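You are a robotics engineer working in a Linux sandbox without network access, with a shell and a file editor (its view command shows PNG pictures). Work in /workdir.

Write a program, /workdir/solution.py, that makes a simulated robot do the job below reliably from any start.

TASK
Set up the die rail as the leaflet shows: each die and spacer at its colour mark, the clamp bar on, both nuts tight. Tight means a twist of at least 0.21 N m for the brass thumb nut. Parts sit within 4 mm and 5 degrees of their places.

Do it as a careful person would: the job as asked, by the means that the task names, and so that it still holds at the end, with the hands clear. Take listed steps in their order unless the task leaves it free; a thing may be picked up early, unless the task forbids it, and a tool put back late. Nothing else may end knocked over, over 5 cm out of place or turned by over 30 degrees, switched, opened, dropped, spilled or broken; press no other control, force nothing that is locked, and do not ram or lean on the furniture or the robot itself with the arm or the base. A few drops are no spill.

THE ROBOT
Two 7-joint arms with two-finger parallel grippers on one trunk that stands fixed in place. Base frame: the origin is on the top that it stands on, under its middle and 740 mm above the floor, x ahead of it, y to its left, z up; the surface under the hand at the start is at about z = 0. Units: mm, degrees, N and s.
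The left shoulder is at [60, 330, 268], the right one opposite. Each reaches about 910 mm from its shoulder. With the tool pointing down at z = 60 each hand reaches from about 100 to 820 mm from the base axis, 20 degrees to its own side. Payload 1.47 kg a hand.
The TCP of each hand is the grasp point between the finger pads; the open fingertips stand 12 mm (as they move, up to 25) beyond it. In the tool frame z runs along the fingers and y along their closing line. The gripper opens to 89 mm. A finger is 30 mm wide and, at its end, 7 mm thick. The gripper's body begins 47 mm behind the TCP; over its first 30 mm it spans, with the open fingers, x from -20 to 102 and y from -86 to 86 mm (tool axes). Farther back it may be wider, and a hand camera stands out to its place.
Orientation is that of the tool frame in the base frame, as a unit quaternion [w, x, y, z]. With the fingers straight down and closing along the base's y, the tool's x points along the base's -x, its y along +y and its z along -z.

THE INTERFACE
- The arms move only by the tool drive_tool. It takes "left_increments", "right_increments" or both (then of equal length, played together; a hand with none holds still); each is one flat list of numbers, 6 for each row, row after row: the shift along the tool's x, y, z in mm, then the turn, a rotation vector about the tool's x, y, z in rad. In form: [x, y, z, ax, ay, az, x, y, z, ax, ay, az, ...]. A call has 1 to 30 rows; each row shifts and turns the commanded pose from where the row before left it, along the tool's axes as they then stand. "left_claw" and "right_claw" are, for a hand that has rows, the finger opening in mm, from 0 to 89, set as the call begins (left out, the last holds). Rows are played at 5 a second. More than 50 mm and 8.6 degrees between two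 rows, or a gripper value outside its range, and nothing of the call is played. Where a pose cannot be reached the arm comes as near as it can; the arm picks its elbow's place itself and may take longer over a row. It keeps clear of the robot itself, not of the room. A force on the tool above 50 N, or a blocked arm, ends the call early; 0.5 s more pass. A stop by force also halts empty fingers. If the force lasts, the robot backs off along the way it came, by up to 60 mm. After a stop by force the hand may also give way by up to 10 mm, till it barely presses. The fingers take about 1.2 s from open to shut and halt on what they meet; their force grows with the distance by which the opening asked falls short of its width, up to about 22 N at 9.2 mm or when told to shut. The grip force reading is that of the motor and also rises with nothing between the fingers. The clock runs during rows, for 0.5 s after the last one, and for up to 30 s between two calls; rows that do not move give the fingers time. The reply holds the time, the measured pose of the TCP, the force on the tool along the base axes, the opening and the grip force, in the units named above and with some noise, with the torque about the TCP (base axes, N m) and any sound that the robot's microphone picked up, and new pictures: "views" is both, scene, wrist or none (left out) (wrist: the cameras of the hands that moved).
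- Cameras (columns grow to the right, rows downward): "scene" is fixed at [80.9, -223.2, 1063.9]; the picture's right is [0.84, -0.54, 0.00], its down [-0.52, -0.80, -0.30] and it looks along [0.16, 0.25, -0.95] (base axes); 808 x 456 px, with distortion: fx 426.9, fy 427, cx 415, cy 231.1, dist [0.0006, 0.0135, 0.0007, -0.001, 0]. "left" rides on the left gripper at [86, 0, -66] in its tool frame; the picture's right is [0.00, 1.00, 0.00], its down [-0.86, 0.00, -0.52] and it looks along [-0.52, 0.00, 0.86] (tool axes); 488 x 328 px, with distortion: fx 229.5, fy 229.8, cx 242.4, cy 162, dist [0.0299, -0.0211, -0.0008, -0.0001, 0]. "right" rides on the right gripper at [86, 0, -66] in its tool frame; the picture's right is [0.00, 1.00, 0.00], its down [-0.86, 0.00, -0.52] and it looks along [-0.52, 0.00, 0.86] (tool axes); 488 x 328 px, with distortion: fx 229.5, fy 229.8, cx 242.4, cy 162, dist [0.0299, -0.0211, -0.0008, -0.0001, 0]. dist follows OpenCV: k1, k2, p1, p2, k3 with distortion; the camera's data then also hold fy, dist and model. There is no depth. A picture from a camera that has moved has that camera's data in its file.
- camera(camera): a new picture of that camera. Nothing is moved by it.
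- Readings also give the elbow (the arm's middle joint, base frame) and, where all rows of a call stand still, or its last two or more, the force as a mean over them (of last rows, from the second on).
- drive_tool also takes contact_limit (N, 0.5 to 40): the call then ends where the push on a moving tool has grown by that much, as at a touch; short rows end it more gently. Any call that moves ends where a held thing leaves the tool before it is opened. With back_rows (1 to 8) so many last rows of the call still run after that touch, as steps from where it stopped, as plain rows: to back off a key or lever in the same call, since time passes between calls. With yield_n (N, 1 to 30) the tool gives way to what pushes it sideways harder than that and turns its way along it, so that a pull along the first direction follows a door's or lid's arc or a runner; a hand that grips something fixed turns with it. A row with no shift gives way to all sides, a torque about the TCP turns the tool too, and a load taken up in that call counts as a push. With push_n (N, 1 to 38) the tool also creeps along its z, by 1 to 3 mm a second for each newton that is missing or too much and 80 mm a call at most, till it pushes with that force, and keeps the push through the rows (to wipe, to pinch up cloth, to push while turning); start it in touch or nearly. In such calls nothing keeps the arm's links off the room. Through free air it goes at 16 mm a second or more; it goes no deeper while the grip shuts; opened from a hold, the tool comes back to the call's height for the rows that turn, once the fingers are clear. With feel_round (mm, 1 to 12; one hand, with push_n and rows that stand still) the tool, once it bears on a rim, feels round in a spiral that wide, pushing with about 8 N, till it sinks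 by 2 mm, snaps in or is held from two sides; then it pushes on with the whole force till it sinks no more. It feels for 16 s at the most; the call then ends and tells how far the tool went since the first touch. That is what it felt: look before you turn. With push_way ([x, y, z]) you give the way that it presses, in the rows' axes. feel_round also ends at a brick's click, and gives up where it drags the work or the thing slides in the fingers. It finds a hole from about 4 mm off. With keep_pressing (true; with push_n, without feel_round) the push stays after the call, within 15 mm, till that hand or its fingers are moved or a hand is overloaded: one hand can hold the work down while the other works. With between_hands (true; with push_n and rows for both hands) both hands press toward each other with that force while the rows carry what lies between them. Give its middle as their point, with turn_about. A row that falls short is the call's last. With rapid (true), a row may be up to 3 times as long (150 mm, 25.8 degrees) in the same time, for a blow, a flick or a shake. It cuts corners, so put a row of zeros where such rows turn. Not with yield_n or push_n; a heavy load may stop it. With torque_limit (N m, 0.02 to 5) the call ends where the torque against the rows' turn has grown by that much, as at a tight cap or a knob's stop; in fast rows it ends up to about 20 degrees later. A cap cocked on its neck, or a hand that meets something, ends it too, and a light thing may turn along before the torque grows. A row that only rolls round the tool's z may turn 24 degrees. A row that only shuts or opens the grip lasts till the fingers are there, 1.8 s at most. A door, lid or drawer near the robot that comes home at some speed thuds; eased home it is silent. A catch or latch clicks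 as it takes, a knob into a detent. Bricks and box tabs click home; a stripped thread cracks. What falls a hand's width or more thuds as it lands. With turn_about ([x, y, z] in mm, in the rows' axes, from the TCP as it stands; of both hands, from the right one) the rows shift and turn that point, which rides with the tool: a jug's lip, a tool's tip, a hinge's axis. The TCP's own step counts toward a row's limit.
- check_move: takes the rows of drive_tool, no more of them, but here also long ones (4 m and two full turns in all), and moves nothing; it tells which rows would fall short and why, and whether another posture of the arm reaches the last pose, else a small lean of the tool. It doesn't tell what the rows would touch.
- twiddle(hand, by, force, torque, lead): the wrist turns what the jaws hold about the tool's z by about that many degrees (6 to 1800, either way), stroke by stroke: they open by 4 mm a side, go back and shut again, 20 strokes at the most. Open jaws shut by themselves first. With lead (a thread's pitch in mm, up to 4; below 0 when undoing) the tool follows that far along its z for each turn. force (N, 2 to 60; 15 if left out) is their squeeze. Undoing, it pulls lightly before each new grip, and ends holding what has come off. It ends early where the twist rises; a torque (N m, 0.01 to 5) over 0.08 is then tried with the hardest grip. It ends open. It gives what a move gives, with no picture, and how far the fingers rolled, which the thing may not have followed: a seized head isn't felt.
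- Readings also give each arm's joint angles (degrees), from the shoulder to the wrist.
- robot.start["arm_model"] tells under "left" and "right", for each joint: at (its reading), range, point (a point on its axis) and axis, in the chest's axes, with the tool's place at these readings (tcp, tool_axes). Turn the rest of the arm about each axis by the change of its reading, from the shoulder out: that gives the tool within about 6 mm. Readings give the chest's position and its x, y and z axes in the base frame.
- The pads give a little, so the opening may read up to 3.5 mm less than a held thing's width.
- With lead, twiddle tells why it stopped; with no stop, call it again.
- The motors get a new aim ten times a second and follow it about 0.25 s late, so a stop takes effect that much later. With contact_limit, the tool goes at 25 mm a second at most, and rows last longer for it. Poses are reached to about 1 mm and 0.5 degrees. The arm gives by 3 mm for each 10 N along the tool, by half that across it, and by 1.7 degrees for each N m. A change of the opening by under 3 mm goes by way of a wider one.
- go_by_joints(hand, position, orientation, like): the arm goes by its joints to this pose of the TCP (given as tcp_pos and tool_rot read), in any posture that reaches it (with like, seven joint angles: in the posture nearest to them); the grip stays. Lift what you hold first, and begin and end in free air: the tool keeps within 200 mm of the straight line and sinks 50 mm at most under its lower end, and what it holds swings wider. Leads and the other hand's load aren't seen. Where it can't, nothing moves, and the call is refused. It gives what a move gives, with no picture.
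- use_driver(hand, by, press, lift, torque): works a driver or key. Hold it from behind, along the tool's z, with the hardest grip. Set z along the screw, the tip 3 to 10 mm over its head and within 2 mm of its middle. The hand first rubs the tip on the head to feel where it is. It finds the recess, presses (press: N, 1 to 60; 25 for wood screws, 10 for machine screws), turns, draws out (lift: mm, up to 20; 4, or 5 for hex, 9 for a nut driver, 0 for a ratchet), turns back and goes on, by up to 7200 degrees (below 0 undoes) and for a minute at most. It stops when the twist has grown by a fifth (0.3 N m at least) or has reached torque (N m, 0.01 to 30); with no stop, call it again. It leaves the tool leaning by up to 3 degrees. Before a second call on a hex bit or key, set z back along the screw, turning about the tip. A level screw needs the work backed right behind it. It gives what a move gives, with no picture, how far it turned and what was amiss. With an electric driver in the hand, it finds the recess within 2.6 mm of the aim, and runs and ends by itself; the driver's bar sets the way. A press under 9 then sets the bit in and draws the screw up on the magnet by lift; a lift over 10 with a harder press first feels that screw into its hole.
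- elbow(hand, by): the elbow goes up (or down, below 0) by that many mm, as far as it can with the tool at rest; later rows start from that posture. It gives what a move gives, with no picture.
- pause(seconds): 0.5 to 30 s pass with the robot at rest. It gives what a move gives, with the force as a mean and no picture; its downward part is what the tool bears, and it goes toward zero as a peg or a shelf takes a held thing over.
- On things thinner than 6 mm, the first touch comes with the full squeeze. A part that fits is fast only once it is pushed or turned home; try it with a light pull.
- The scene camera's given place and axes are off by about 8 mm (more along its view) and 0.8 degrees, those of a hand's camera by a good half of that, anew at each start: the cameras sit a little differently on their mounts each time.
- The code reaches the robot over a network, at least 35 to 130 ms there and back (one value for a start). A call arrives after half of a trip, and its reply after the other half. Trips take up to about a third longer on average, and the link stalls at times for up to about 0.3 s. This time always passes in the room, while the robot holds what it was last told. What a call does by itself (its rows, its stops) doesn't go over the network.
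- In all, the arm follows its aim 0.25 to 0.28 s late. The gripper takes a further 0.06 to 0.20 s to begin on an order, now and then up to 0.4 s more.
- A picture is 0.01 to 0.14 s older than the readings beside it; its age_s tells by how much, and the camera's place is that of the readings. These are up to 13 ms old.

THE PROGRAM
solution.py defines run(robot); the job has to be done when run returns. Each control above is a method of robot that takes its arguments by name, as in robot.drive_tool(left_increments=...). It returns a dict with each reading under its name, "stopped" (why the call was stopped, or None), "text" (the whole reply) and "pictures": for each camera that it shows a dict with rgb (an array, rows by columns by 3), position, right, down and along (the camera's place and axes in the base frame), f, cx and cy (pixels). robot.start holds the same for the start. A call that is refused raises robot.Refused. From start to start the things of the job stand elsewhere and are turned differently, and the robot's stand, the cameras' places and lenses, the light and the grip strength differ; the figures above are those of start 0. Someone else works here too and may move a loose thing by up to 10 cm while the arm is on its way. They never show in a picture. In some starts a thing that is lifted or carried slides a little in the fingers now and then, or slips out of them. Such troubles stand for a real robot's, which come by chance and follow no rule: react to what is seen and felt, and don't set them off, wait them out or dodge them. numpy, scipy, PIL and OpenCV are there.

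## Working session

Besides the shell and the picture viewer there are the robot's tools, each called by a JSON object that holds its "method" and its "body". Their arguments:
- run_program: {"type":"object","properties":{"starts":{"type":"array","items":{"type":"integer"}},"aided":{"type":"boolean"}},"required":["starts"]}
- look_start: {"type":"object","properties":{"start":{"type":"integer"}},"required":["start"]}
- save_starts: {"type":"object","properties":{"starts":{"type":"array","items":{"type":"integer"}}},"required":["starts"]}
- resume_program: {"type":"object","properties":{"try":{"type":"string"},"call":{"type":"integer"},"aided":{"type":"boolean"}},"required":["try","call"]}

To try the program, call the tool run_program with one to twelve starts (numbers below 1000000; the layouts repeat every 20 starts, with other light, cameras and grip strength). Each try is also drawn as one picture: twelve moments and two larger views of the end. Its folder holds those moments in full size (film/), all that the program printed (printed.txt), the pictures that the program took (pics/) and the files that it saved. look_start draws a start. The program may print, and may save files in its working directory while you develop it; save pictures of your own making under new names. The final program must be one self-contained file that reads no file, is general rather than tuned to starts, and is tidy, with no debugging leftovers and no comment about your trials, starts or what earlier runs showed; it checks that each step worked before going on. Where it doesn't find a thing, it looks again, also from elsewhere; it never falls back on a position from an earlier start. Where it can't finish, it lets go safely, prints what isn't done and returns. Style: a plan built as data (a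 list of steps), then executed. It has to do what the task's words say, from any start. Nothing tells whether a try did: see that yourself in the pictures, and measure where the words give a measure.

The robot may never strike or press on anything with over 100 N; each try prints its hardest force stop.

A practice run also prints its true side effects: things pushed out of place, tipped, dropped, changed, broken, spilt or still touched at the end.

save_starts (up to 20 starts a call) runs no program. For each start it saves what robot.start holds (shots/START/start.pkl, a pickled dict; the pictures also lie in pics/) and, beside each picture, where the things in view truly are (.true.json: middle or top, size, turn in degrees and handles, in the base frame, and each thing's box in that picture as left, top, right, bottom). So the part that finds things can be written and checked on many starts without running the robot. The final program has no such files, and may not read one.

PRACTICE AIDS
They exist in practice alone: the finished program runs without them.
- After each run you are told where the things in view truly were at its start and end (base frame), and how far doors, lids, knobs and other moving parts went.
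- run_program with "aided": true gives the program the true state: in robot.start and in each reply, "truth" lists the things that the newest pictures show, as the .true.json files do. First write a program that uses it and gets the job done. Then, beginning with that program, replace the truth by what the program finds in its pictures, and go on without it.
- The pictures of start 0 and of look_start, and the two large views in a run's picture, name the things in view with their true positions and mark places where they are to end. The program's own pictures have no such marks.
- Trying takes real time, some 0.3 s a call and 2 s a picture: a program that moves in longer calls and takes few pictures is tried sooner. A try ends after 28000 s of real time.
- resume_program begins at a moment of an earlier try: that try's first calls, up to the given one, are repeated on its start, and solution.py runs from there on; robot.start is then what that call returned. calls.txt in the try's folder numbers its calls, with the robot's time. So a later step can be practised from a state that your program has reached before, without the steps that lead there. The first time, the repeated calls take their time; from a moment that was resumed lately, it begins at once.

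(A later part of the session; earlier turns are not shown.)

```bash
cd /workdir && cat src/a_shapes.py src/b_arms.py
```

```text
"""Set up the die rail: seat six dies and two spacers, lay the clamp bar on, tighten both nuts.

The hand cameras are calibrated on the rail's colour marks. Every thing is then found by matching
its known shape in several pictures, and grips and paths are checked against those shapes.
Units are mm, degrees and N; a pose is a 4 x 4 matrix in the base frame.
"""
import itertools
from contextlib import suppress
from dataclasses import dataclass, field, replace
from functools import cached_property, lru_cache

import cv2
import numpy as np
from numpy.linalg import inv, norm
from scipy.optimize import least_squares
from scipy.sparse.csgraph import dijkstra
from scipy.spatial.transform import Rotation


class Trouble(Exception):
    """A step did not work as planned; it may be tried again."""


class Refusal(Trouble):
    """The robot did not accept a call, and nothing moved."""


# ---------------------------------------------------------------- poses

X, Y, Z = np.eye(3)


def unit(vectors):
    return vectors / (norm(vectors, axis=-1, keepdims=True) + 1e-12)


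def grid(*axes):
    return np.stack(np.meshgrid(*axes, indexing="ij"), -1).reshape(-1, len(axes)).astype(float)


def frame(axes=np.eye(3), origin=(0, 0, 0)):
    axes, origin = np.asarray(axes, float), np.asarray(origin, float)
    pose = np.zeros(np.broadcast_shapes(axes.shape[:-2], origin.shape[:-1]) + (4, 4))
    pose[..., :3, :3], pose[..., :3, 3], pose[..., 3, 3] = axes, origin, 1
    return pose


def shift(*origin):
    return frame(origin=origin if len(origin) == 3 else origin[0])


def spin(vectors):
    """The rotation matrices of rotation vectors in degrees."""
    angle = np.radians(norm(vectors, axis=-1))[..., None, None]
    cross = np.cross(np.eye(3), unit(vectors)[..., None, :])
    return np.eye(3) + np.sin(angle) * cross + (1 - np.cos(angle)) * cross @ cross


def turn(axis, degrees):
    return frame(spin(np.asarray(degrees, float)[..., None] * axis))


def twist(pose):
    """The rotation vector of a pose, in degrees."""
    return np.degrees(Rotation.from_matrix(pose[..., :3, :3]).as_rotvec())


def apply(pose, points):
    return points @ np.swapaxes(pose[..., :3, :3], -1, -2) + (
        pose[..., None, :3, 3] if np.ndim(points) > 1 else pose[..., :3, 3])


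def nudge(pose, steps, pivot):
    """The pose turned about a point by steps[:3] (degrees) and shifted by steps[3:]."""
    axes = spin(steps[..., :3])
    return frame(axes, pivot + steps[..., 3:] - (axes @ pivot[..., None])[..., 0]) @ pose


def difference(start, end):
    """The steps that nudge one pose onto another, about its origin."""
    return np.r_[twist(end @ inv(start)), end[:3, 3] - start[:3, 3]]


def lean(pose):
    """The angle between a pose's z axis and the vertical, in degrees."""
    return np.degrees(np.arccos(np.clip(pose[..., 2, 2], -1, 1)))


# ---------------------------------------------------------------- shapes

DIRECTIONS = (turn(Z, 137.508 * np.arange(200)) @ turn(Y, np.degrees(np.arccos(np.linspace(-1, 1, 200)))))[:, :3, 2]


class Solid:
    """A convex outline drawn out along an axis. A thin one is a label on another solid."""

    def __init__(self, outline, low, high, material, axis=2):
        outline = np.array(outline, float)
        order = np.argsort([a for a in range(3) if a != axis] + [axis])
        self.rims = [np.c_[outline, np.full(len(outline), h)][:, order] for h in sorted((low, high))]
        self.corners = np.vstack(self.rims)
        self.low, self.high = self.corners.min(0), self.corners.max(0)
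        way = np.eye(3)[axis]
        walls = unit(np.cross(np.roll(self.rims[0], -1, 0) - self.rims[0], way))
        walls *= np.sign(walls[0] @ (self.rims[0][0] - self.corners.mean(0)))
        self.normals = np.vstack([walls, -way, way])
        self.offsets = (self.normals @ self.corners.T).max(1)
        self.material = material
        self.thin = (self.high - self.low).min() < 0.5

    def distance(self, points):
        """Below zero inside; outside, never more than the true distance."""
        gap = (self.normals @ points.T - self.offsets[:, None]).max(0)
        return np.where(gap > 0, np.maximum(gap, norm(points - points.clip(self.low, self.high), axis=1)), gap)

    def cast(self, eye, rays):
        """After how many of their lengths the rays meet the solid."""
        slope = (self.normals @ rays.T).astype(np.float32) + 1e-9
        crossing = (self.offsets - self.normals @ eye).astype(np.float32)[:, None] / slope
        enter, leave = np.where(slope < 0, crossing, 0).max(0), np.where(slope > 0, crossing, np.inf).min(0)
        return np.where((enter > 0) & (enter < leave), enter, np.inf)

    def edges(self):
        """Each edge's two ends and the normals of the faces that meet there."""
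        count = len(self.rims[0])
        for i in range(count):
            yield self.rims[0][i], self.rims[1][i], self.normals[(i - 1) % count], self.normals[i]
            for side, rim in enumerate(self.rims):
                yield rim[i], rim[(i + 1) % count], self.normals[i], self.normals[count + side]

    def patches(self, spacing):
        """Points spread over the faces, with their normals and areas."""
        for normal, offset in zip(self.normals, self.offsets):
            corners = self.corners[abs(self.corners @ normal - offset) < 1e-6]
            first = unit(corners[1] - corners[0])
            axes = np.array([first, np.cross(normal, first)])
            low, size = (corners @ axes.T).min(0), np.ptp(corners @ axes.T, axis=0)
            if size.min() > 0.5:
                counts = np.maximum(1, np.round(size / spacing)).astype(int)
                cells = low + grid(*[(np.arange(n) + 0.5) / n for n in counts]) * size
                points = cells @ axes + normal * offset
                yield points[self.distance(points) < 1e-6], normal, np.prod(size / counts)

    def cloud(self, spacing):
        """Points on the edges and faces, for collision tests."""
        edges = [np.linspace(start, end, 2 + int(norm(end - start) / spacing))[1:-1] for start, end, *_ in self.edges()]
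        return np.vstack([self.corners] + edges + [points for points, *_ in self.patches(1.6 * spacing)])


def box(x0, x1, y0, y1, z0, z1, material):
    return Solid([(x0, y0), (x1, y0), (x1, y1), (x0, y1)], z0, z1, material)


def peg(x, y, radius, z0, z1, material, sides=12):
    angles = (np.arange(sides) + 0.5) * 2 * np.pi / sides
    return Solid(np.c_[x + radius * np.cos(angles), y + radius * np.sin(angles)], z0, z1, material)


class Shape:
    """A rigid shape, the attitudes in which it rests, and the turns that leave it looking the same."""

    def __init__(self, solids, spacing, rests=(np.eye(4),), twins=1, margin=0.0):
        self.solids, self.spacing, self.margin = solids, spacing, margin
        self.thick = [solid for solid in solids if not solid.thin]
        self.corners = np.vstack([solid.corners for solid in solids])
        self.hull = box(*np.c_[self.corners.min(0), self.corners.max(0)].ravel(), "any")
        self.middle = self.hull.corners.mean(0)
        self.radius = norm(self.corners - self.middle, axis=1).max()
        self.rests = np.array([self.grounded(rest) for rest in rests])
        self.twins = turn(Z, np.arange(twins) * 360 / twins)

    def grounded(self, attitude):
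        """The pose with this attitude that stands on the table, its middle over the origin."""
        return shift(*-apply(attitude, self.middle)[:2], -apply(attitude, self.corners)[:, 2].min()) @ attitude

    def distance(self, points, cap=25.0):
        low, high = points.min(0) - cap, points.max(0) + cap
        near = [solid for solid in self.thick if (solid.low < high).all() and (solid.high > low).all()]
        return np.min([np.full(len(points), cap)] + [solid.distance(points) for solid in near], axis=0)

    def hides(self, points, eye):
        rays = points + 0.5 * unit(eye - points) - eye
        return np.min([solid.cast(eye, rays) for solid in self.thick], axis=0) < 1

    @cached_property
    def cloud(self):
        return np.vstack([solid.cloud(self.spacing) for solid in self.thick])

    @cached_property
    def skin(self):
        """Points, normals, areas and materials of the outer faces."""
        rows, materials = [], []
        for solid in self.solids:
            for points, normal, area in solid.patches(self.spacing):
                bare = np.all([other.distance(points + 0.05 * normal) > 0 for other in self.solids], axis=0)
                rows += [np.r_[point, normal, area] for point in points[bare]]
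                materials += [solid.material] * int(bare.sum())
        rows = np.array(rows)
        return rows[:, :3], rows[:, 3:6], rows[:, 6], np.array(materials)

    @cached_property
    def outline(self):
        """Points, directions, the two face normals and lengths of the pieces of real edges."""
        rows = []
        for solid in self.solids:
            for start, end, one, two in solid.edges():
                length = norm(end - start)
                if length < 0.5:
                    continue
                count = max(1, round(length / (0.7 * self.spacing)))
                points = start + np.outer((np.arange(count) + 0.5) / count, end - start)
                filled = sum(self.distance(points + 0.1 * unit(a * one + b * two)) < 0
                             for a in (-1, 1) for b in (-1, 1))
                keep = filled == 0 if solid.thin else filled % 2 == 1
                rows += [np.r_[point, (end - start) / length, one, two, length / count] for point in points[keep]]
        rows = np.array(rows)
        return rows[:, :3], rows[:, 3:6], rows[:, 6:9], rows[:, 9:12], rows[:, 12]

    def seen_edges(self, eye):
        """Which edge pieces show from an eye in the shape's frame; blunt ones only at the outline."""
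        points, _, one, two, _ = self.outline
        sharp = (one * two).sum(1) < 0.75
        rim = ((eye - points) * one).sum(1) * ((eye - points) * two).sum(1) < 0
        return (sharp | rim) & ~self.hides(points, eye)

    @cached_property
    def sights(self):
        """Which skin points and edge pieces show from each of the DIRECTIONS."""
        eyes = self.middle + DIRECTIONS * (170 + self.radius)
        return (np.array([~self.hides(self.skin[0], eye) for eye in eyes]),
                np.array([self.seen_edges(eye) for eye in eyes]))


BODY, FLANGE, TANG, SHOULDER = 12.0, 20.0, 10.0, 18.0   # a die's half widths; its flange's foot and top
DIE_TOP, SPACER_TOP = 52.0, 40.0
NUT_HEAD, NUT_TOP = 10.0, 22.0
BAR_TOP, KNOB_TOP, KNOB = 7.0, 43.0, 8.8
SEAT, WALL, STUD_TOP = 24.0, 32.0, 50.0                 # heights on the rail
STOP, STUD_X, STUD_Y, MARK_Y = 153.4, 187.0, -25.1, -52.7

ROW = [("blue", 60), ("white", 25), ("black", 30), ("red", 50),
       ("green", 35), ("black", 30), ("yellow", 30), ("purple", 40)]
MARKS = [sum(length + 0.25 for _, length in ROW[:i]) + ROW[i][1] / 2 - 150.875 for i in range(len(ROW))]


@lru_cache(None)
def die_shape(colour, length):
    """A die or, if black, a spacer: x along the rail, z up from the foot of its tang."""
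    half = length / 2
    metal = "black" if colour == "black" else "steel"
    solids = [Solid([(-5, 0), (5, 0), (6.7, 2.5), (6.7, TANG), (-6.7, TANG), (-6.7, 2.5)], -half, half, metal, 0),
              box(-half, half, -FLANGE, FLANGE, TANG, SHOULDER, metal)]
    if colour == "black":
        solids.append(box(-half, half, -BODY, BODY, SHOULDER, SPACER_TOP, metal))
    else:
        solids.append(box(-half, half, -BODY, BODY, SHOULDER, 44, metal))
        for s in (-1, 1):
            solids += [Solid([(0, 44), (s * BODY, 44), (s * BODY, DIE_TOP), (s * 8, DIE_TOP)], -half, half, metal, 0),
                       box(2 - half, half - 2, s * BODY, s * (BODY + 0.2), 26, 48, colour),
                       box(1.5 - half, half - 1.5, s * 13, s * 19.2, SHOULDER, SHOULDER + 0.2, colour)]
    side = 110.0 if colour == "black" else 103.2
    return Shape(solids, 5.0, [np.eye(4), turn(X, 33.7), turn(X, side), turn(Y, 90), turn(X, 180)], twins=2)


NUT = Shape([peg(0, 0, 7.2, 0, NUT_HEAD, "brass"), peg(0, 0, 15, NUT_HEAD, NUT_TOP, "brass"),
             peg(0, 0, 4.2, NUT_TOP, NUT_TOP + 0.1, "brass")], 3.5, turn(X, [0, 55, 90, 180]), twins=12)
BAR = Shape([box(-203, 203, -12, 12, 0, BAR_TOP, "steel"), peg(0, 0, KNOB, BAR_TOP, KNOB_TOP, "red", 16)]
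            + [peg(s * STUD_X, 0, 4.8, BAR_TOP, BAR_TOP + 0.1, "any") for s in (-1, 1)], 7.0, twins=2)
RAIL = Shape([box(-210, 210, -65.3, 30, 0, 12, "rail"), box(-210, 210, -65.3, -7.8, 12, SEAT, "rail"),
              box(-210, 210, 7.8, 30, 12, SEAT, "rail"), box(-210, 210, -40, -21.5, SEAT, WALL, "rail")]
             + [solid for s in (-1, 1) for solid in (
                 box(s * STOP, s * 210, -7.8, 7.8, 12, SEAT, "rail"),
                 box(s * STOP, s * 210, -21.5, 30, SEAT, 31, "rail"),
                 box(s * 210, s * 232, -29, -6, 0, 4, "rail"), peg(s * 221, -17.6, 5, 4, 7, "steel"),
                 peg(s * STUD_X, STUD_Y, 4, WALL, STUD_TOP, "steel"))]
             + [box(x - length / 2 + 0.8, x + length / 2 - 0.8, MARK_Y - 10.1, MARK_Y + 10.1, SEAT, SEAT + 0.2,
                    "any" if colour == "black" else colour) for (colour, length), x in zip(ROW, MARKS)], 6.0)
BLOCK = Shape([box(-36, 36, -140, 140, 0, 9, "wood")] + [box(-36, 36, low, high, 9, 20, "wood") for low, high in (
    (-140, -120), (-105, -45), (-30, 30), (45, 105), (120, 140))], 12.0, twins=2)
REST = Shape([box(-130, 130, -51, -7, 0, 6, "wood"), box(-60, 60, -7, 51, 0, 6, "wood")]
             + [box(s * 102, s * 118, -51, -7, 6, 14, "wood") for s in (-1, 1)], 10.0)
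LEAFLET = Shape([Solid([(3, 0), (0, 2), (184, 264), (187, 262)], -210, 210, "paper", 0),
                 Solid([(3, 0), (187, 262), (187, 0)], -165, 165, "any", 0)], 20.0, margin=6.0)
TRUNK = Shape([peg(0, 0, 52, 0, 60, "any"), box(-125, 55, -35, 35, 60, 105, "any"),
               Solid([(40, 105), (-25, 105), (-275, 900), (-215, 900)], -28, 28, "any", 1)]
              + [peg(60, y, radius, 0, top, "any") for y in (-330, 330) for radius, top in ((67, 15), (56, 230))]
              + [box(-60, 10, y - 25, y + 25, 0, 80, "any") for y in (-330, 330)], 20.0)
LOW_THINGS = Shape([box(-100, 900, -900, 900, 0, 72, "any")], 50.0)
TALL_THINGS = Shape([Solid([(460, 0), (650, 275), (900, 275), (900, 0)], -900, 900, "any", 1)], 50.0)


@dataclass(eq=False)
class Thing:
    name: str
    shape: Shape
    pose: np.ndarray = None     # None while its place is not known
    views: tuple = ()           # close pictures that show it at this place
    fitted: bool = False        # it has been put on the rail

    @property
    def middle(self):
        return apply(self.pose, self.shape.middle)


def clearance(things, points, radii=0.0, cap=25.0):
    """For each set of balls (the last axis but one), its distance from the things, up to the cap."""
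    flat = points.reshape(-1, 3)
    radii = np.broadcast_to(radii, points.shape[:-1]).ravel()
    result = np.full(len(flat), cap)
    x, y, z = np.ascontiguousarray(flat.T)
    for thing in things:
        reach = cap + radii.max() + thing.shape.margin
        corners = apply(thing.pose, thing.shape.hull.corners)
        (x0, y0, _), (x1, y1, z1) = corners.min(0) - reach, corners.max(0) + reach
        near = np.flatnonzero((z < z1) & (x > x0) & (x < x1) & (y > y0) & (y < y1))
        if len(near):
            gap = thing.shape.distance(apply(inv(thing.pose), flat[near]), reach) - radii[near] - thing.shape.margin
            result[near] = np.minimum(result[near], gap)
    return result.reshape(points.shape[:-1]).min(-1)
# ---------------------------------------------------------------- arms

MOUNT = frame(np.transpose([(0, 1, 0), (-0.8559, 0, -0.5172), (-0.5172, 0, 0.8559)]), (86.4, 0, -66.1))
DOWN = turn(Y, 180)
WIDE, PAD, PAD_LENGTH = 89, 15.5, 41.0
JOINT_MARGINS = np.array([8, 8, 8, 3, 8, 8, 8])
POSTURES = np.array([(0, 0, 0, 110, 0, 70, 0), (-25, 0, 35, 110, 0, 70, 0), (25, 0, -35, 110, 0, 70, 0),
                     (-45, 10, 70, 110, 0, 70, 0), (45, 10, -70, 110, 0, 70, 0)], float)


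def fingertip(opening):
    """How far the fingertips stand beyond the TCP; the fingers swing on links 55 mm long."""
    return np.sqrt(55 ** 2 - (opening / 2 - 9) ** 2) - 30


@lru_cache(None)
def gripper(opening):
    """The hand in the tool frame, at a whole number of mm of opening."""
    y, z = opening / 2, fingertip(opening)
    knee_y, knee_z = np.interp(opening, (24, WIDE), (64, 86)), np.interp(opening, (24, WIDE), (-42, -64))
    fingers, links = [], []
    for s in (-1, 1):
        fingers += [box(-PAD, PAD, s * y, s * (y + 7), z - PAD_LENGTH, z, "any"),
                    box(-9, 9, s * (y + 7), s * (y + 12.5), z - PAD_LENGTH, z - 8, "any")]
        links.append(Solid([(s * (y + 2), z - 40), (s * (y + 19), z - 40), (s * knee_y, knee_z + 5),
                            (s * knee_y, knee_z - 10), (s * 40, -100), (s * 10, -60)], -13, 13, "any", 0))
    body = [Solid([(-22, -47), (22, -47), (38, -85), (38, -150), (-38, -150), (-38, -85)], -52, 52, "any", 1),
            box(-56, -38, -16, 16, -122, -84, "any"), peg(0, 0, 52, -185, -150, "any", 8),
            Solid([(38, -100), (84, -60), (104, -66), (112, -90), (92, -112), (38, -135)], -22, 22, "any", 1)]
    shape = Shape(fingers + links + body, 16.0)
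    shape.cloud = np.vstack([solid.cloud(6.0 if solid in fingers else 16.0) for solid in shape.solids])
    return shape


def aiming(target, yaw, pitch, distance):
    """Tool poses from which the hand's camera has the target in the middle of its picture."""
    camera = turn(Z, yaw) @ turn(Y, -np.asarray(pitch)) @ DOWN @ frame(MOUNT[:3, :3])
    return shift(target) @ camera @ shift(-np.asarray(distance, float)[..., None] * Z) @ inv(MOUNT)


class Chain:
    """The joints of one arm, described at their zero readings, with balls that enclose its links."""

    def __init__(self, model, chest):
        self.limits = np.transpose(model["range"])
        self.axes, self.points = unit(np.array(model["axis"]) @ chest[:3, :3].T), apply(chest, np.array(model["point"]))
        back = self.links(-np.array(model["at"]))
        self.axes = np.einsum("jab,jb->ja", back[:, :3, :3], self.axes)
        self.points = apply(back, self.points[:, None])[:, 0]
        axes = Rotation.from_matrix(np.transpose(model["tool_axes"])).as_matrix()
        self.tip = back[-1] @ chest @ frame(axes, model["tcp"])
        shoulder, elbow, wrist, flange = self.points[[1, 3, 5, 6]]
        balls = ([(1, centre, 75) for centre in np.linspace(shoulder, self.points[2], 5)]
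                 + [(3, centre, 70) for centre in np.linspace(elbow, wrist, 6)]
                 + [(5, flange - drop * self.tip[:3, 2], 50) for drop in (50, 90, 120)])
        self.ball_links, self.ball_centres, self.radii = map(np.array, zip(*balls))
        self.housing = shoulder + 12 * Z + np.outer((-53, 53), self.axes[1])    # the shoulder motor's two ends

    def links(self, joints):
        axes = spin(joints[..., None] * self.axes)
        poses = frame(axes, self.points - (axes @ self.points[..., None])[..., 0])
        for i in range(1, 7):
            poses[..., i, :, :] = poses[..., i - 1, :, :] @ poses[..., i, :, :]
        return poses

    def tool(self, joints):
        return self.links(joints)[..., -1, :, :] @ self.tip

    def balls(self, joints):
        return apply(self.links(joints)[..., self.ball_links, :, :], self.ball_centres[:, None])[..., 0, :]

    def solve(self, goals, seeds, rounds=25):
        """Joint angles for each goal near its seed, and whether they reach it well inside the limits."""
        joints = np.array(np.broadcast_to(seeds, (len(goals), 7)))
        stiffness = np.array([1, 1, 0.1, 1, 1, 1, 1])
        for _ in range(rounds):
            links = self.links(joints)
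            tool = links[:, -1] @ self.tip
            error = np.c_[goals[:, :3, 3] - tool[:, :3, 3], 3.5 * twist(goals @ inv(tool))]
            if abs(error).max() < 0.05:
                break
            axes = (links[..., :3, :3] @ self.axes[..., None])[..., 0]
            levers = tool[:, None, :3, 3] - apply(links, self.points[:, None])[:, :, 0]
            rates = np.concatenate([np.radians(np.cross(axes, levers)), 3.5 * axes], -1) * stiffness[:, None]
            step = stiffness * (rates @ np.linalg.solve(rates.mT @ rates + 0.1 * np.eye(6), error[..., None]))[..., 0]
            joints += step * np.minimum(1, 25 / (abs(step).max(1, keepdims=True) + 1e-9))
        inside = ((joints > self.limits[0] + JOINT_MARGINS) & (joints < self.limits[1] - JOINT_MARGINS)).all(1)
        folded_onto_foot = (joints[:, 3] > 169) & (joints[:, 1] < -75)
        return joints, inside & ~folded_onto_foot & (norm(error, axis=1) < 1)

    def postures(self, goals):
        """Joint angles in several postures for each goal, plainest first, and which of them are valid."""
        seeds = np.tile(POSTURES, (len(goals), 1))
        goals = np.repeat(goals, len(POSTURES), 0)
        away = goals[:, :3, 3] - 200 * goals[:, :3, 2] - self.points[0]
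        seeds[:, 0] += self.axes[0, 2] * np.degrees(np.arctan2(away[:, 1], away[:, 0]))
        seeds[:, 6] = twist(inv(self.tool(seeds)) @ goals)[:, 2] * np.sign(self.axes[6] @ self.tip[:3, 2])
        joints, valid = self.solve(goals, (self.solve(goals, seeds)[0] + 180) % 360 - 180, rounds=2)
        return joints.reshape(-1, len(POSTURES), 7), valid.reshape(-1, len(POSTURES))


class Arm:
    """One arm's controls and readings."""

    def __init__(self, robot, side):
        self.robot, self.side = robot, side
        start = robot.start
        self.chain = Chain(start["arm_model"][side], frame(np.transpose(start["chest axes"]), start["chest position"]))
        self.reading = start
        self.aim = self.pose
        self.claw = WIDE
        outward = np.sign(self.chain.points[0, 1])
        self.rest_pose = shift(350, 630 * outward, 320) @ turn(Z, -130 * outward) @ DOWN
        self.rest_joints = self.chain.postures(self.rest_pose[None])[0][0, 0]
        self.mount = MOUNT
        self.joints_before = self.joints                    # as its last call began
        self.trail = []                                     # the joint angles at which its swings began
        self.load, self.hold, self.width = None, None, 0    # the held thing, its pose in the tool frame, its width

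    def read(self, name):
        return np.array(self.reading[f"{self.side}_{name}"], float)

    @property
    def pose(self):
        return frame(Rotation.from_quat(self.read("tool_rot"), scalar_first=True).as_matrix(), self.read("tcp_pos"))

    @property
    def joints(self):
        return self.read("joint angles")

    @property
    def opening(self):
        return float(self.read("grip_width"))

    def has_lost_load(self):
        return self.opening < self.width - 6

    def call(self, control, **arguments):
        """Run a control that may move the arm, and tell why it was stopped, if it was."""
        self.joints_before = self.joints
        try:
            self.reading = getattr(self.robot, control)(**arguments)
        except self.robot.Refused as refusal:
            raise Refusal(f"{control} was refused: {refusal}") from None
        if self.load and self.has_lost_load():
            raise Trouble(f"the {self.load.name} slipped out of the fingers")
        return self.reading["stopped"]

    def drive(self, rows, claw=None, **options):
        if claw is not None:
            self.claw = options[f"{self.side}_claw"] = float(np.clip(claw, 0, WIDE))
        stopped = self.call("drive_tool", **{f"{self.side}_increments": np.ravel(rows).tolist()}, **options)
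        if stopped or "push_n" in options:
            self.aim = self.pose
        return stopped

    def rows(self, start, goal, step):
        """Equal rows along the straight line between two poses."""
        move = inv(start) @ goal
        angles = twist(move)
        count = int(np.clip(np.ceil(max(norm(move[:3, 3]) / step, norm(angles) / 7)), 1, 28))
        return [np.r_[move[:3, 3] @ spin(angles * i / count), np.radians(angles)] / count for i in range(count)]

    def glide(self, goal, step=25.0, **options):
        """Go along a straight line; after a touch, the aim lies on that line, as far as the tool got."""
        start, steps = self.aim, difference(self.aim, goal)
        self.aim = goal
        stopped = self.drive(self.rows(start, goal, step) + [np.zeros(6)] * 2, **options)
        if stopped and "as was asked" in stopped:
            share = np.clip((self.pose - start)[:3, 3] @ steps[3:] / (steps[3:] @ steps[3:] + 1e-9), 0, 1)
            self.aim = nudge(start, share * steps, start[:3, 3])
        return stopped

    def move(self, goal, step=25.0, may_fall_short=False, **options):
        if self.glide(goal, step, **options):
            raise Trouble(f"the {self.side} hand met something")
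        if norm(difference(self.pose, goal)) > 7:
            self.aim = self.pose
            if not may_fall_short:
                raise Trouble(f"the {self.side} hand fell short of its goal")

    def may_reach(self, goal):
        """Whether the robot's own model allows a pose; it is asked only about poses near its body."""
        if norm(goal[:2, 3] - grid([60], [-330, 0, 330]), axis=1).min() > 250:
            return True
        move = inv(self.aim) @ goal
        row = np.r_[move[:3, 3], np.radians(twist(move))].tolist()
        return "no clear posture" not in self.robot.check_move(**{f"{self.side}_increments": row})["text"]

    def press(self, force, rows=np.zeros((8, 6)), **options):
        """Creep straight down until the hand pushes with this force."""
        return self.drive(rows, push_n=force, push_way=(-self.aim[2, :3]).tolist(), **options)

    def swing(self, joints, goal, splits=3):
        """Go straight in the joints. With a load, a swing that is refused as a whole is made in parts."""
        self.trail.append(self.joints)
        try:
            stopped = self.call("go_by_joints", hand=self.side, position=goal[:3, 3].tolist(), like=joints.tolist(),
                                orientation=Rotation.from_matrix(goal[:3, :3]).as_quat(scalar_first=True).tolist())
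        except Refusal:
            if not (self.load and splits):
                raise
            halfway = (self.joints + joints) / 2
            self.swing(halfway, self.chain.tool(halfway), splits - 1)
            self.swing(joints, goal, splits - 1)
            return
        self.aim = self.pose if stopped else goal
        if stopped:
            raise Trouble(f"the arm was stopped on its way: {stopped}")

    def set_claw(self, opening):
        self.drive(np.zeros((5, 6)), claw=opening)

    def picture(self):
        self.drive(np.zeros((1, 6)), views="wrist")
        return self.reading["pictures"][self.side]

    def cloud(self):
        """Points on the hand and on what it holds, in the tool frame."""
        hand = gripper(round(max(self.opening, 12))).cloud
        return np.vstack([hand, apply(self.hold, self.load.shape.cloud)]) if self.load else hand
```

```bash
cd /workdir && cat src/c_motion.py src/d_views.py
```

```text
# ---------------------------------------------------------------- motion

DETOURS = np.array([(0, 0, 70), (-40, 0, 160), (90, 0, 60), (-170, 0, 90), (30, 130, 110), (30, -130, 110)])


class Mover:
    """Moves the arms clear of the things, the table, the robot and each other."""

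    def __init__(self, robot):
        self.arms = [Arm(robot, "left"), Arm(robot, "right")]
        self.trunk = Thing("trunk", TRUNK, np.eye(4))
        self.things = [self.trunk]

    def other(self, arm):
        return self.arms[arm is self.arms[0]]

    def known(self, *without):
        held = [arm.load for arm in self.arms]
        return [thing for thing in self.things if thing.pose is not None and thing not in held + list(without)]

    def obstacles(self, *without):
        """The known things, and the space in which the others may stand."""
        spaces = {TALL_THINGS if thing.shape is LEAFLET else LOW_THINGS for thing in self.things if thing.pose is None}
        return self.known(*without) + [Thing("unseen", space, np.eye(4)) for space in spaces]

    def hand_room(self, poses, cloud, *without, cap=25.0):
        """The clearance of points that ride with the tool, at each of its poses."""
        points = apply(poses, cloud)
        return np.minimum(clearance(self.obstacles(*without), points, cap=cap), points[..., 2].min(-1))

    def link_room(self, arm, joints):
        """The clearance of an arm's links from the things and the table."""
        balls, radii = arm.chain.balls(joints), arm.chain.radii
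        return np.minimum(clearance(self.obstacles(self.trunk), balls, radii), (balls[..., 2] - radii).min(-1))

    def body_room(self, arm, joints, cloud, as_is=False):
        """The clearance of an arm and its hand from the rest of the robot. An idle arm counts as parked."""
        other, radii = self.other(arm), arm.chain.radii
        beside = other.joints if as_is or other.load else other.rest_joints
        hand, tools = other.chain.tool(beside), arm.chain.tool(joints)
        things = [Thing("hand", gripper(round(max(other.opening, 12))), hand)]
        things += [replace(other.load, pose=hand @ other.hold)] if other.load else []
        balls, points = arm.chain.balls(joints), apply(tools, cloud[::5])
        theirs, housing = other.chain.balls(beside), apply(other.chain.links(beside)[0], other.chain.housing)

        def apart(one, one_radii, two, two_radii):
            gaps = norm(one[..., None, :] - two[..., None, :, :], axis=-1)
            return (gaps - np.reshape(one_radii, (-1, 1)) - two_radii).min((-1, -2))

        return np.min([clearance([self.trunk] + things, balls[..., 2:, :], radii[2:]), clearance(things, points),
                       apart(balls, radii, theirs, radii) - 20, apart(points, 0, theirs, radii),
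                       apart(balls, radii, housing, 82), apart(apply(tools, gripper(WIDE).corners), 0, housing, 82),
                       apart(points, 0, balls[..., :9, :], radii[:9] - 10),
                       apart(balls[..., 10:, :], radii[10:], balls[..., :3, :], radii[:3] - 10)], axis=0)

    def arm_room(self, arm, joints, cloud):
        return np.minimum(self.link_room(arm, joints), self.body_room(arm, joints, cloud, as_is=True))

    def reach(self, arm, goals, cloud, onward=(), tightest=0):
        """The best joint angles for each goal and its onward poses, and their cost: infinite where there are none."""
        joints, valid = arm.chain.postures(goals)
        tightness = np.zeros(valid.shape)
        for poses in goals, *onward:
            if valid.any():
                there, reached = arm.chain.solve(poses[valid.nonzero()[0]], joints[valid])
                tightness[valid] = np.maximum(tightness[valid], 8 - self.body_room(arm, there, cloud))
                valid[valid] = reached & (self.link_room(arm, there) > 8) & (tightness[valid] <= tightest)
        strain = (abs(joints[..., 2]) / 40 + np.maximum(0, abs(joints[..., 6]) - 140) / 20 + tightness / 3
                  + np.maximum(0, joints[..., 3] - 160) / 8 + np.maximum(0, 40 - joints[..., 3]) / 10)
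        cost = np.where(valid, strain + abs(joints - arm.joints).max(-1) / 300, np.inf)
        best = np.arange(len(goals)), cost.argmin(1)
        return joints[best], cost[best]

    def sweep_is_clear(self, arm, start, end, cloud):
        """Whether the straight way in the joints is free; near its ends it may be as narrow as they are."""
        path = np.linspace(start, end, 3 + int(abs(end - start).max() / 3))
        tools = arm.chain.tool(path)
        places = tools[:, :3, 3]
        if (norm(np.cross(places - places[0], unit(places[-1] - places[0])), axis=1).max() > 150
                or places[:, 2].min() < places[[0, -1], 2].min() - 35):
            return False
        for room, wanted in (self.hand_room(tools, cloud), 20), (self.arm_room(arm, path, cloud), 8):
            for i in 0, -1:
                wanted = np.minimum(wanted, room[i] - 1.5 + 0.08 * norm(places - places[i], axis=1))
            if (room < wanted).any():
                return False
        return True

    def detour(self, arm, joints, cloud):
        """The joint angles to pass on the shortest free way round, through higher, nearer or earlier poses."""
        seeds = np.repeat([*np.linspace(arm.joints, joints, 4), arm.rest_joints], len(DETOURS), 0)
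        vias, valid = arm.chain.solve(shift(np.resize(DETOURS, (len(seeds), 3))) @ arm.chain.tool(seeds), seeds)
        vias = np.array([*vias[valid], *arm.trail[-4:], arm.rest_joints])
        free = (self.hand_room(arm.chain.tool(vias), cloud) > 14) & (self.arm_room(arm, vias, cloud) > 6)
        stops = np.array([arm.joints, joints, *vias[free]])
        lengths = 40 + norm(stops[:, None] - stops, axis=-1)
        is_clear = lru_cache(None)(lambda a, b: self.sweep_is_clear(arm, stops[a], stops[b], cloud))
        while (towards_goal := dijkstra(lengths, indices=1, return_predecessors=True)[1])[0] >= 0:
            route = [0]
            while route[-1] != 1:
                route.append(towards_goal[route[-1]])
            blocked = next((leg for leg in itertools.pairwise(route) if not is_clear(*sorted(leg))), None)
            if not blocked:
                return stops[route[1:-1]]
            lengths[blocked] = lengths[blocked[::-1]] = np.inf
        raise Trouble(f"no clear way for the {arm.side} arm")

    def travel(self, arm, goal, joints):
        """Go to a pose in free air, once the other arm is out of the way."""
        if not self.other(arm).load and joints is not arm.rest_joints:
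            self.park(self.other(arm))
        cloud = arm.cloud()
        if not self.sweep_is_clear(arm, arm.joints, joints, cloud):
            for via in self.detour(arm, joints, cloud):
                arm.swing(via, arm.chain.tool(via))
        arm.swing(joints, goal)

    def go_to_one(self, arm, goals, costs):
        """Go to the cheapest of these poses that is free and in reach."""
        cloud = arm.cloud()
        order = [i for i in np.argsort(costs) if np.isfinite(costs[i])]
        for first in range(0, len(order), 16):
            batch = np.array(order[first:first + 16])
            batch = batch[self.hand_room(goals[batch], cloud) > 14]
            if not len(batch):
                continue
            joints, strain = self.reach(arm, goals[batch], cloud)
            for i in np.argsort(costs[batch] + strain)[:min(3, np.isfinite(strain).sum())]:
                try:
                    return self.travel(arm, goals[batch[i]], joints[i])
                except Trouble:
                    continue
        raise Trouble(f"the {arm.side} arm cannot get there")

    def park(self, arm):
        if abs(arm.joints - arm.rest_joints).max() > 10:
            self.travel(arm, arm.rest_pose, arm.rest_joints)
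# ---------------------------------------------------------------- pictures

# How each material looks next to the mat: clusters of (share, middle, spread) in the logarithms of
# red over green, blue over green and brightness. Upright steel and black faces mirror the mat.
LOOKS = {
    "any": [],
    "mat": [(0.94, (0, 0, 0), (0.024, 0.02, 0.19)), (0.06, (0.02, 0.01, -0.55), (0.035, 0.025, 0.35))],
    "wood": [(0.7, (0.28, 0.08, 0.66), (0.03, 0.03, 0.22)), (0.3, (0.28, 0.04, -0.17), (0.05, 0.04, 0.3))],
    "rail": [(0.75, (0.23, 0.21, -0.32), (0.025, 0.025, 0.38)), (0.25, (0.13, 0.14, -1.4), (0.1, 0.09, 0.4))],
    "paper": [(1, (0.24, 0.09, 0.36), (0.025, 0.03, 0.42))],
    "steel": [(0.6, (0.25, 0.15, 0.08), (0.028, 0.027, 0.45)), (0.15, (0.25, 0.13, -0.27), (0.08, 0.11, 0.3)),
              (0.25, (0.06, 0.03, -0.56), (0.045, 0.03, 0.22))],
    "black": [(0.4, (0.23, 0.16, -0.46), (0.025, 0.022, 0.25)), (0.6, (0.19, 0.1, -1.18), (0.075, 0.04, 0.28))],
    "brass": [(0.65, (0.45, -0.76, -0.03), (0.05, 0.16, 0.33)), (0.2, (0.28, -0.73, -0.77), (0.09, 0.32, 0.25)),
              (0.15, (0.27, -0.37, 0.74), (0.06, 0.18, 0.2))],
    "blue": [(0.6, (-0.15, 0.63, -0.53), (0.1, 0.06, 0.36)), (0.4, (0.03, 0.5, -0.33), (0.07, 0.07, 0.34))],
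    "white": [(1, (0.23, 0.1, 0.35), (0.025, 0.03, 0.37))],
    "red": [(0.5, (1.13, 0.06, -0.68), (0.17, 0.04, 0.28)), (0.5, (0.92, 0.1, -0.06), (0.2, 0.035, 0.3))],
    "green": [(0.55, (-0.32, -0.27, -0.33), (0.09, 0.06, 0.37)), (0.45, (-0.57, -0.42, -0.8), (0.09, 0.05, 0.25))],
    "yellow": [(0.6, (0.43, -1.0, -0.52), (0.04, 0.21, 0.27)), (0.4, (0.39, -0.59, 0.07), (0.04, 0.16, 0.33))],
    "purple": [(0.6, (0.69, 0.78, -0.3), (0.08, 0.09, 0.35)), (0.4, (0.52, 0.57, -0.2), (0.08, 0.1, 0.33))]}
MATERIALS = list(LOOKS)
TINTS = np.arange(-1, 1.7, 0.015), np.arange(-1.7, 1.2, 0.015), np.arange(-2.6, 1.6, 0.12)
LINK = Shape([peg(0, 0, 62, -55, 55, "any", 8)], 50.0)


@lru_cache(None)
def likeness_table(material):
    """For all the TINTS, the logarithm of their likelihood on this material, in twelfths."""
    density = np.full([len(axis) for axis in TINTS], 0.02, np.float32)
    for share, middle, spread in LOOKS[material]:
        bells = [np.float32(np.exp(-0.5 * ((axis - m) / s) ** 2) / (2.507 * s))
                 for axis, m, s in zip(TINTS, middle, spread)]
        density += share * np.einsum("i,j,k->ijk", *bells)
    return np.int8(np.round(12 * np.log(density))).ravel()


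def sample(image, pixels, method=cv2.INTER_LINEAR):
    """An image's values at a table of pixels; zero outside."""
    return cv2.remap(image, np.asarray(pixels, np.float32), None, method)


class View:
    """A picture of a hand's camera, free of distortion, and where the robot stood when it was taken."""

    def __init__(self, arm, other):
        picture = arm.picture()
        axes = Rotation.from_matrix(np.transpose([picture["right"], picture["down"], picture["along"]])).as_matrix()
        self.arm, self.tool = arm, frame(axes @ MOUNT[:3, :3].T, arm.pose[:3, 3])
        self.lens = np.array([[picture["f"], 0, picture["cx"]], [0, picture["fy"], picture["cy"]], [0, 0, 1]])
        self.size = picture["rgb"].shape[1::-1]
        maps = cv2.initUndistortRectifyMap(self.lens, np.array(picture["dist"]), None, self.lens, self.size, cv2.CV_32F)
        self.rgb = cv2.remap(np.asarray(picture["rgb"], np.uint8), *maps, cv2.INTER_CUBIC, None, cv2.BORDER_REPLICATE)
        self.robot = [Thing("hand", gripper(round(max(each.opening, 12))), pose)
                      for each, pose in ((arm, self.tool), (other, other.pose))]
        self.robot += [Thing("link", LINK, shift(centre))
                       for each in (arm, other) for centre in each.chain.balls(each.joints)]

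    @property
    def pose(self):
        return self.tool @ self.arm.mount

    @property
    def eye(self):
        return self.pose[:3, 3]

    @property
    def projection(self):
        return self.lens @ inv(self.pose)[:3]

    def project(self, points):
        """The pixels and depths of points."""
        seen = apply(self.projection, points)
        return seen[..., :2] / np.maximum(seen[..., 2:], 1), seen[..., 2]

    def rays(self, pixels):
        return np.c_[pixels, np.ones(len(pixels))] @ (self.pose[:3, :3] @ inv(self.lens)).T

    def on_level(self, pixels, height):
        rays = self.rays(pixels)
        return self.eye + rays * ((height - self.eye[2]) / np.minimum(rays[:, 2:], -1e-3))

    def frames(self, points, border=0):
        pixels, depth = self.project(points)
        return (depth > 20) & (pixels > border).all(-1) & (pixels < np.subtract(self.size, border)).all(-1)

    def render(self, things):
        """The depth of the robot and the things, grown a little, and their materials at half size."""
        rows, columns = self.size[1] // 2, self.size[0] // 2
        rays = self.rays(2 * grid(range(rows), range(columns))[:, ::-1] + 0.5).reshape(rows, columns, 3)
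        depth, material = np.full((rows, columns), 9999, np.float32), np.zeros((rows, columns), np.uint8)
        for thing in self.robot + things:
            projection, eye = self.projection @ thing.pose, apply(inv(thing.pose), self.eye)
            for solid in thing.shape.solids:
                corners = apply(projection, solid.corners)
                pixels = corners[:, :2] / np.maximum(corners[:, 2:], 1) / 2
                (left, top), (right, bottom) = np.clip([pixels.min(0) - 1, pixels.max(0) + 2], 0, (columns, rows))
                window = np.s_[int(top):int(bottom), int(left):int(right)]
                if corners[:, 2].max() > 20 and depth[window].size:
                    hit = solid.cast(eye, rays[window].reshape(-1, 3) @ thing.pose[:3, :3]).reshape(depth[window].shape)
                    material[window][hit < depth[window]] = MATERIALS.index(solid.material)
                    depth[window] = np.minimum(depth[window], hit)
        depth = cv2.resize(cv2.erode(depth, None), self.size, interpolation=cv2.INTER_NEAREST)
        depth[:3] = depth[-3:] = depth[:, :3] = depth[:, -3:] = 0
        return depth, material

    def shows(self, points, depth):
        pixels, far = self.project(points)
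        return (far > 20) & (far < sample(depth, pixels[None], cv2.INTER_NEAREST)[0] + 2)

    @cached_property
    def tints(self):
        """Each pixel's colour next to the mat's, as its index among the TINTS."""
        pixels = self.rgb[::4, ::4].reshape(-1, 3).astype(np.float32)
        red, green, blue = pixels.T
        mat = pixels[(green > 1.06 * red) & (green > 1.03 * blue) & (green > 50)]
        mat = np.median(mat, axis=0) if len(mat) > 200 else np.float32([85, 108, 91])
        logs = cv2.log(self.rgb.astype(np.float32) + 8) - np.log(mat + 8)
        tints = cv2.split(cv2.transform(logs, np.array([[1, -1, 0], [0, -1, 1], [1 / 3, 1 / 3, 1 / 3]])))
        cells = [np.searchsorted((axis[1:] + axis[:-1]) / 2, tint) for axis, tint in zip(TINTS, tints)]
        return np.int32(np.ravel_multi_index(cells, [len(axis) for axis in TINTS]))

    def likeness(self, material):
        """The logarithm of each pixel's likelihood if it shows this material."""
        return likeness_table(material)[self.tints] / np.float32(12)

    def grain(self):
        """For each pixel, how clearly an edge runs there, times the cosine and sine of twice its direction."""
        image = cv2.GaussianBlur(np.sqrt(self.rgb.astype(np.float32)), (0, 0), 0.7)
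        across, down = (cv2.Sobel(image, -1, *order) for order in ((1, 0), (0, 1)))
        xx, yy, xy = (cv2.transform(product, np.ones((1, 3))) for product in (across ** 2, down ** 2, across * down))
        return cv2.merge([(yy - xx) / (xx + yy + 8), -2 * xy / (xx + yy + 8)])

    def blobs(self, colour):
        """The middles of the patches of a strong colour, in pixels."""
        hue, saturation, value = cv2.split(cv2.cvtColor(self.rgb, cv2.COLOR_RGB2HSV))
        middle, spread = {"blue": (222, 20), "red": (358, 15), "yellow": (48, 13), "purple": (285, 24)}[colour]
        mask = (abs((2.0 * hue - middle + 180) % 360 - 180) < spread) & (saturation > 85) & (value > 45)
        outlines = cv2.findContours(mask.astype(np.uint8), cv2.RETR_EXTERNAL, cv2.CHAIN_APPROX_SIMPLE)[0]
        moments = [cv2.moments(cv2.convexHull(outline)) for outline in outlines]
        return np.array([(m["m10"] / m["m00"], m["m01"] / m["m00"]) for m in moments if m["m00"] > 25]).reshape(-1, 2)

    def nearest_edges(self, pixels, normals, reach):
        """How far along each normal the best edge lies, and how strong it is."""
        image = cv2.GaussianBlur(self.rgb.astype(np.float32), (0, 0), 0.5)
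        offsets = np.arange(-reach - 1, reach + 1.01, 0.25)
        lines = pixels[:, None] + offsets[:, None] * normals[:, None]
        along = (normals[:, ::-1] * (1, -1))[:, None]
        profiles = sum(sample(image, lines + side * along, cv2.INTER_CUBIC) for side in (-1, 0, 1)) / 3
        slopes, offsets = norm(profiles[:, 4:] - profiles[:, :-4], axis=2), offsets[3:-3]
        before, here, after = slopes[:, :-2], slopes[:, 1:-1], slopes[:, 2:]
        merit = np.where((here >= after) & (here > before), here * np.exp(-0.5 * (offsets / reach) ** 2), 0)
        best = np.arange(len(pixels)), merit.argmax(1)
        between = (before - after)[best] / np.minimum((before - 2 * here + after)[best], -1e-6)
        return offsets[best[1]] + 0.125 * between.clip(-1, 1), np.where(merit[best] > 0, here[best], 0)


def fit_edges(views, shape, depths, place, slack, reaches=(2.5, 2, 1.5)):
    """The steps for which place(steps, view) lays the shape's edges on those in the pictures."""
    steps = np.zeros(len(slack))
    for reach in reaches:
        matches = []
        for view, depth in zip(views, depths):
            pose = place(steps, view)
            seen = shape.seen_edges(apply(inv(pose), view.eye)) & view.shows(apply(pose, shape.outline[0]), depth)
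            if seen.any():
                points, ways, lengths = (shape.outline[i][seen] for i in (0, 1, 4))
                pixels = view.project(apply(pose, points))[0]
                along = view.project(apply(pose, points + ways * lengths[:, None]))[0] - pixels
                normals = unit(along[:, ::-1] * (1, -1))
                offsets, strengths = view.nearest_edges(pixels, normals, reach)
                weights = np.sqrt(np.clip((strengths - 3) / 22, 0, 1) * np.minimum(1, norm(along, axis=1) / 4))
                found = pixels + offsets[:, None] * normals
                if reach <= 2:
                    across = abs(found @ normals.T - (pixels * normals).sum(1))
                    beside = abs(found @ unit(along).T - (pixels * unit(along)).sum(1)) < 0.5 * norm(along, axis=1) + 1
                    rivals = beside & (abs(normals @ normals.T) > 0.9) & (across < abs(offsets)[:, None] - 0.2)
                    weights[rivals.any(1)] = 0
                matches.append((view, points, found, normals * weights[:, None]))

        def misfit(trial):
            return np.concatenate([0.3 * trial / slack] + [
                ((view.project(apply(place(trial, view), points))[0] - pixels) * normals).sum(1)
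                for view, points, pixels, normals in matches])

        steps = least_squares(misfit, steps, loss="cauchy", f_scale=0.2 * reach, max_nfev=8).x
    return steps


def slide(pose, steps, pivot):
    """The pose turned about the vertical by steps[0] and shifted along the table by steps[1:3]."""
    return nudge(pose, np.array([0, 0, *steps[:3], 0]), pivot)


STRONG_MARKS = {colour: np.array([x, MARK_Y, SEAT]) for (colour, _), x in zip(ROW, MARKS)
                if colour in ("blue", "red", "yellow", "purple")}


def find_rail(views):
    """The rail's rough pose from its row of colour marks, or None."""
    spots = [{colour: view.on_level(view.blobs(colour), SEAT) for colour in STRONG_MARKS} for view in views]
    best, most = None, 2.0
    for seen, (one, two) in itertools.product(spots, itertools.combinations(STRONG_MARKS, 2)):
        for start, end in itertools.product(seen[one], seen[two]):
            if abs(norm(end - start) / norm(STRONG_MARKS[two] - STRONG_MARKS[one]) - 1) > 0.08:
                continue
            pose = (shift((start + end) / 2) @ turn(Z, np.degrees(np.arctan2(*(end - start)[1::-1])))
                    @ shift(-(STRONG_MARKS[one] + STRONG_MARKS[two]) / 2))
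            hits = np.array([[norm(each[colour] - apply(pose, mark), axis=1).min(initial=99)
                              for colour, mark in STRONG_MARKS.items()] for each in spots])
            support = np.exp(-(hits / 22) ** 2).sum()
            if support > most and (hits < 10).all(1).any():
                best, most = pose, support
    return best


def calibrate(views, arms, rail, others):
    """Find how each camera sits on its mount, and the rail's exact pose, from pictures of the rail."""
    slack = np.r_[3, 30, 30, np.tile([0.7, 0.7, 0.7, 5, 5, 5], len(arms))]

    def mount(steps, arm):
        own = steps[3:].reshape(-1, 6)[arms.index(arm)]
        return arm.mount @ frame(spin(own[:3]), own[3:])

    def place(steps, view):
        return view.pose @ inv(view.tool @ mount(steps, view.arm)) @ slide(rail.pose, steps, rail.middle)

    def accept(steps):
        rail.pose = slide(rail.pose, steps, rail.middle)
        for arm in arms:
            arm.mount = mount(steps, arm)

    matches = []
    for view in views:
        depth = view.render(others)[0]
        for colour, mark in STRONG_MARKS.items():
            blobs, half = view.blobs(colour), dict(ROW)[colour] / 2
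            gaps = norm(view.on_level(blobs, SEAT) - apply(rail.pose, mark), axis=1)
            whole = view.shows(apply(rail.pose, mark + grid([-half - 6, 0, half + 6], [-15, 15], [0])), depth).all()
            if whole and gaps.min(initial=99) < 30:
                matches.append((view, mark, blobs[gaps.argmin()]))

    def misfit(steps):
        return np.concatenate([0.5 * steps / slack] + [
            view.project(apply(place(steps, view), mark))[0] - blob for view, mark, blob in matches])

    steps = least_squares(misfit, np.zeros(len(slack)), loss="soft_l1", f_scale=0.7).x
    errors = norm(misfit(steps)[len(slack):].reshape(-1, 2), axis=1)
    for arm in arms:
        if sum(view.arm is arm and error < 2 for (view, *_), error in zip(matches, errors)) < 7:
            raise Trouble(f"the {arm.side} camera has seen too few of the rail's marks")
    accept(steps)
    accept(fit_edges(views, RAIL, [view.render(others)[0] for view in views], place, slack, (2.5, 2, 1.5, 1.5)))


def find_table(views):
    """The table's top, from where the pictures show the mat."""
    points = np.vstack([view.on_level(4 * np.argwhere(cv2.erode(
        np.uint8(view.likeness("mat")[::4, ::4] > 3), None))[:, ::-1], 0) for view in views])
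    cells = np.unique(np.round(points[norm(points, axis=1) < 1300, :2] / 10), axis=0) * 10
    bounds = []
    for values in cells.T:
        levels, counts = np.unique(values, return_counts=True)
        bounds += list(levels[counts >= 12][[0, -1]] + (-5, 5))
    return Shape([box(*bounds, -200, -8, "mat")], 500.0)
```

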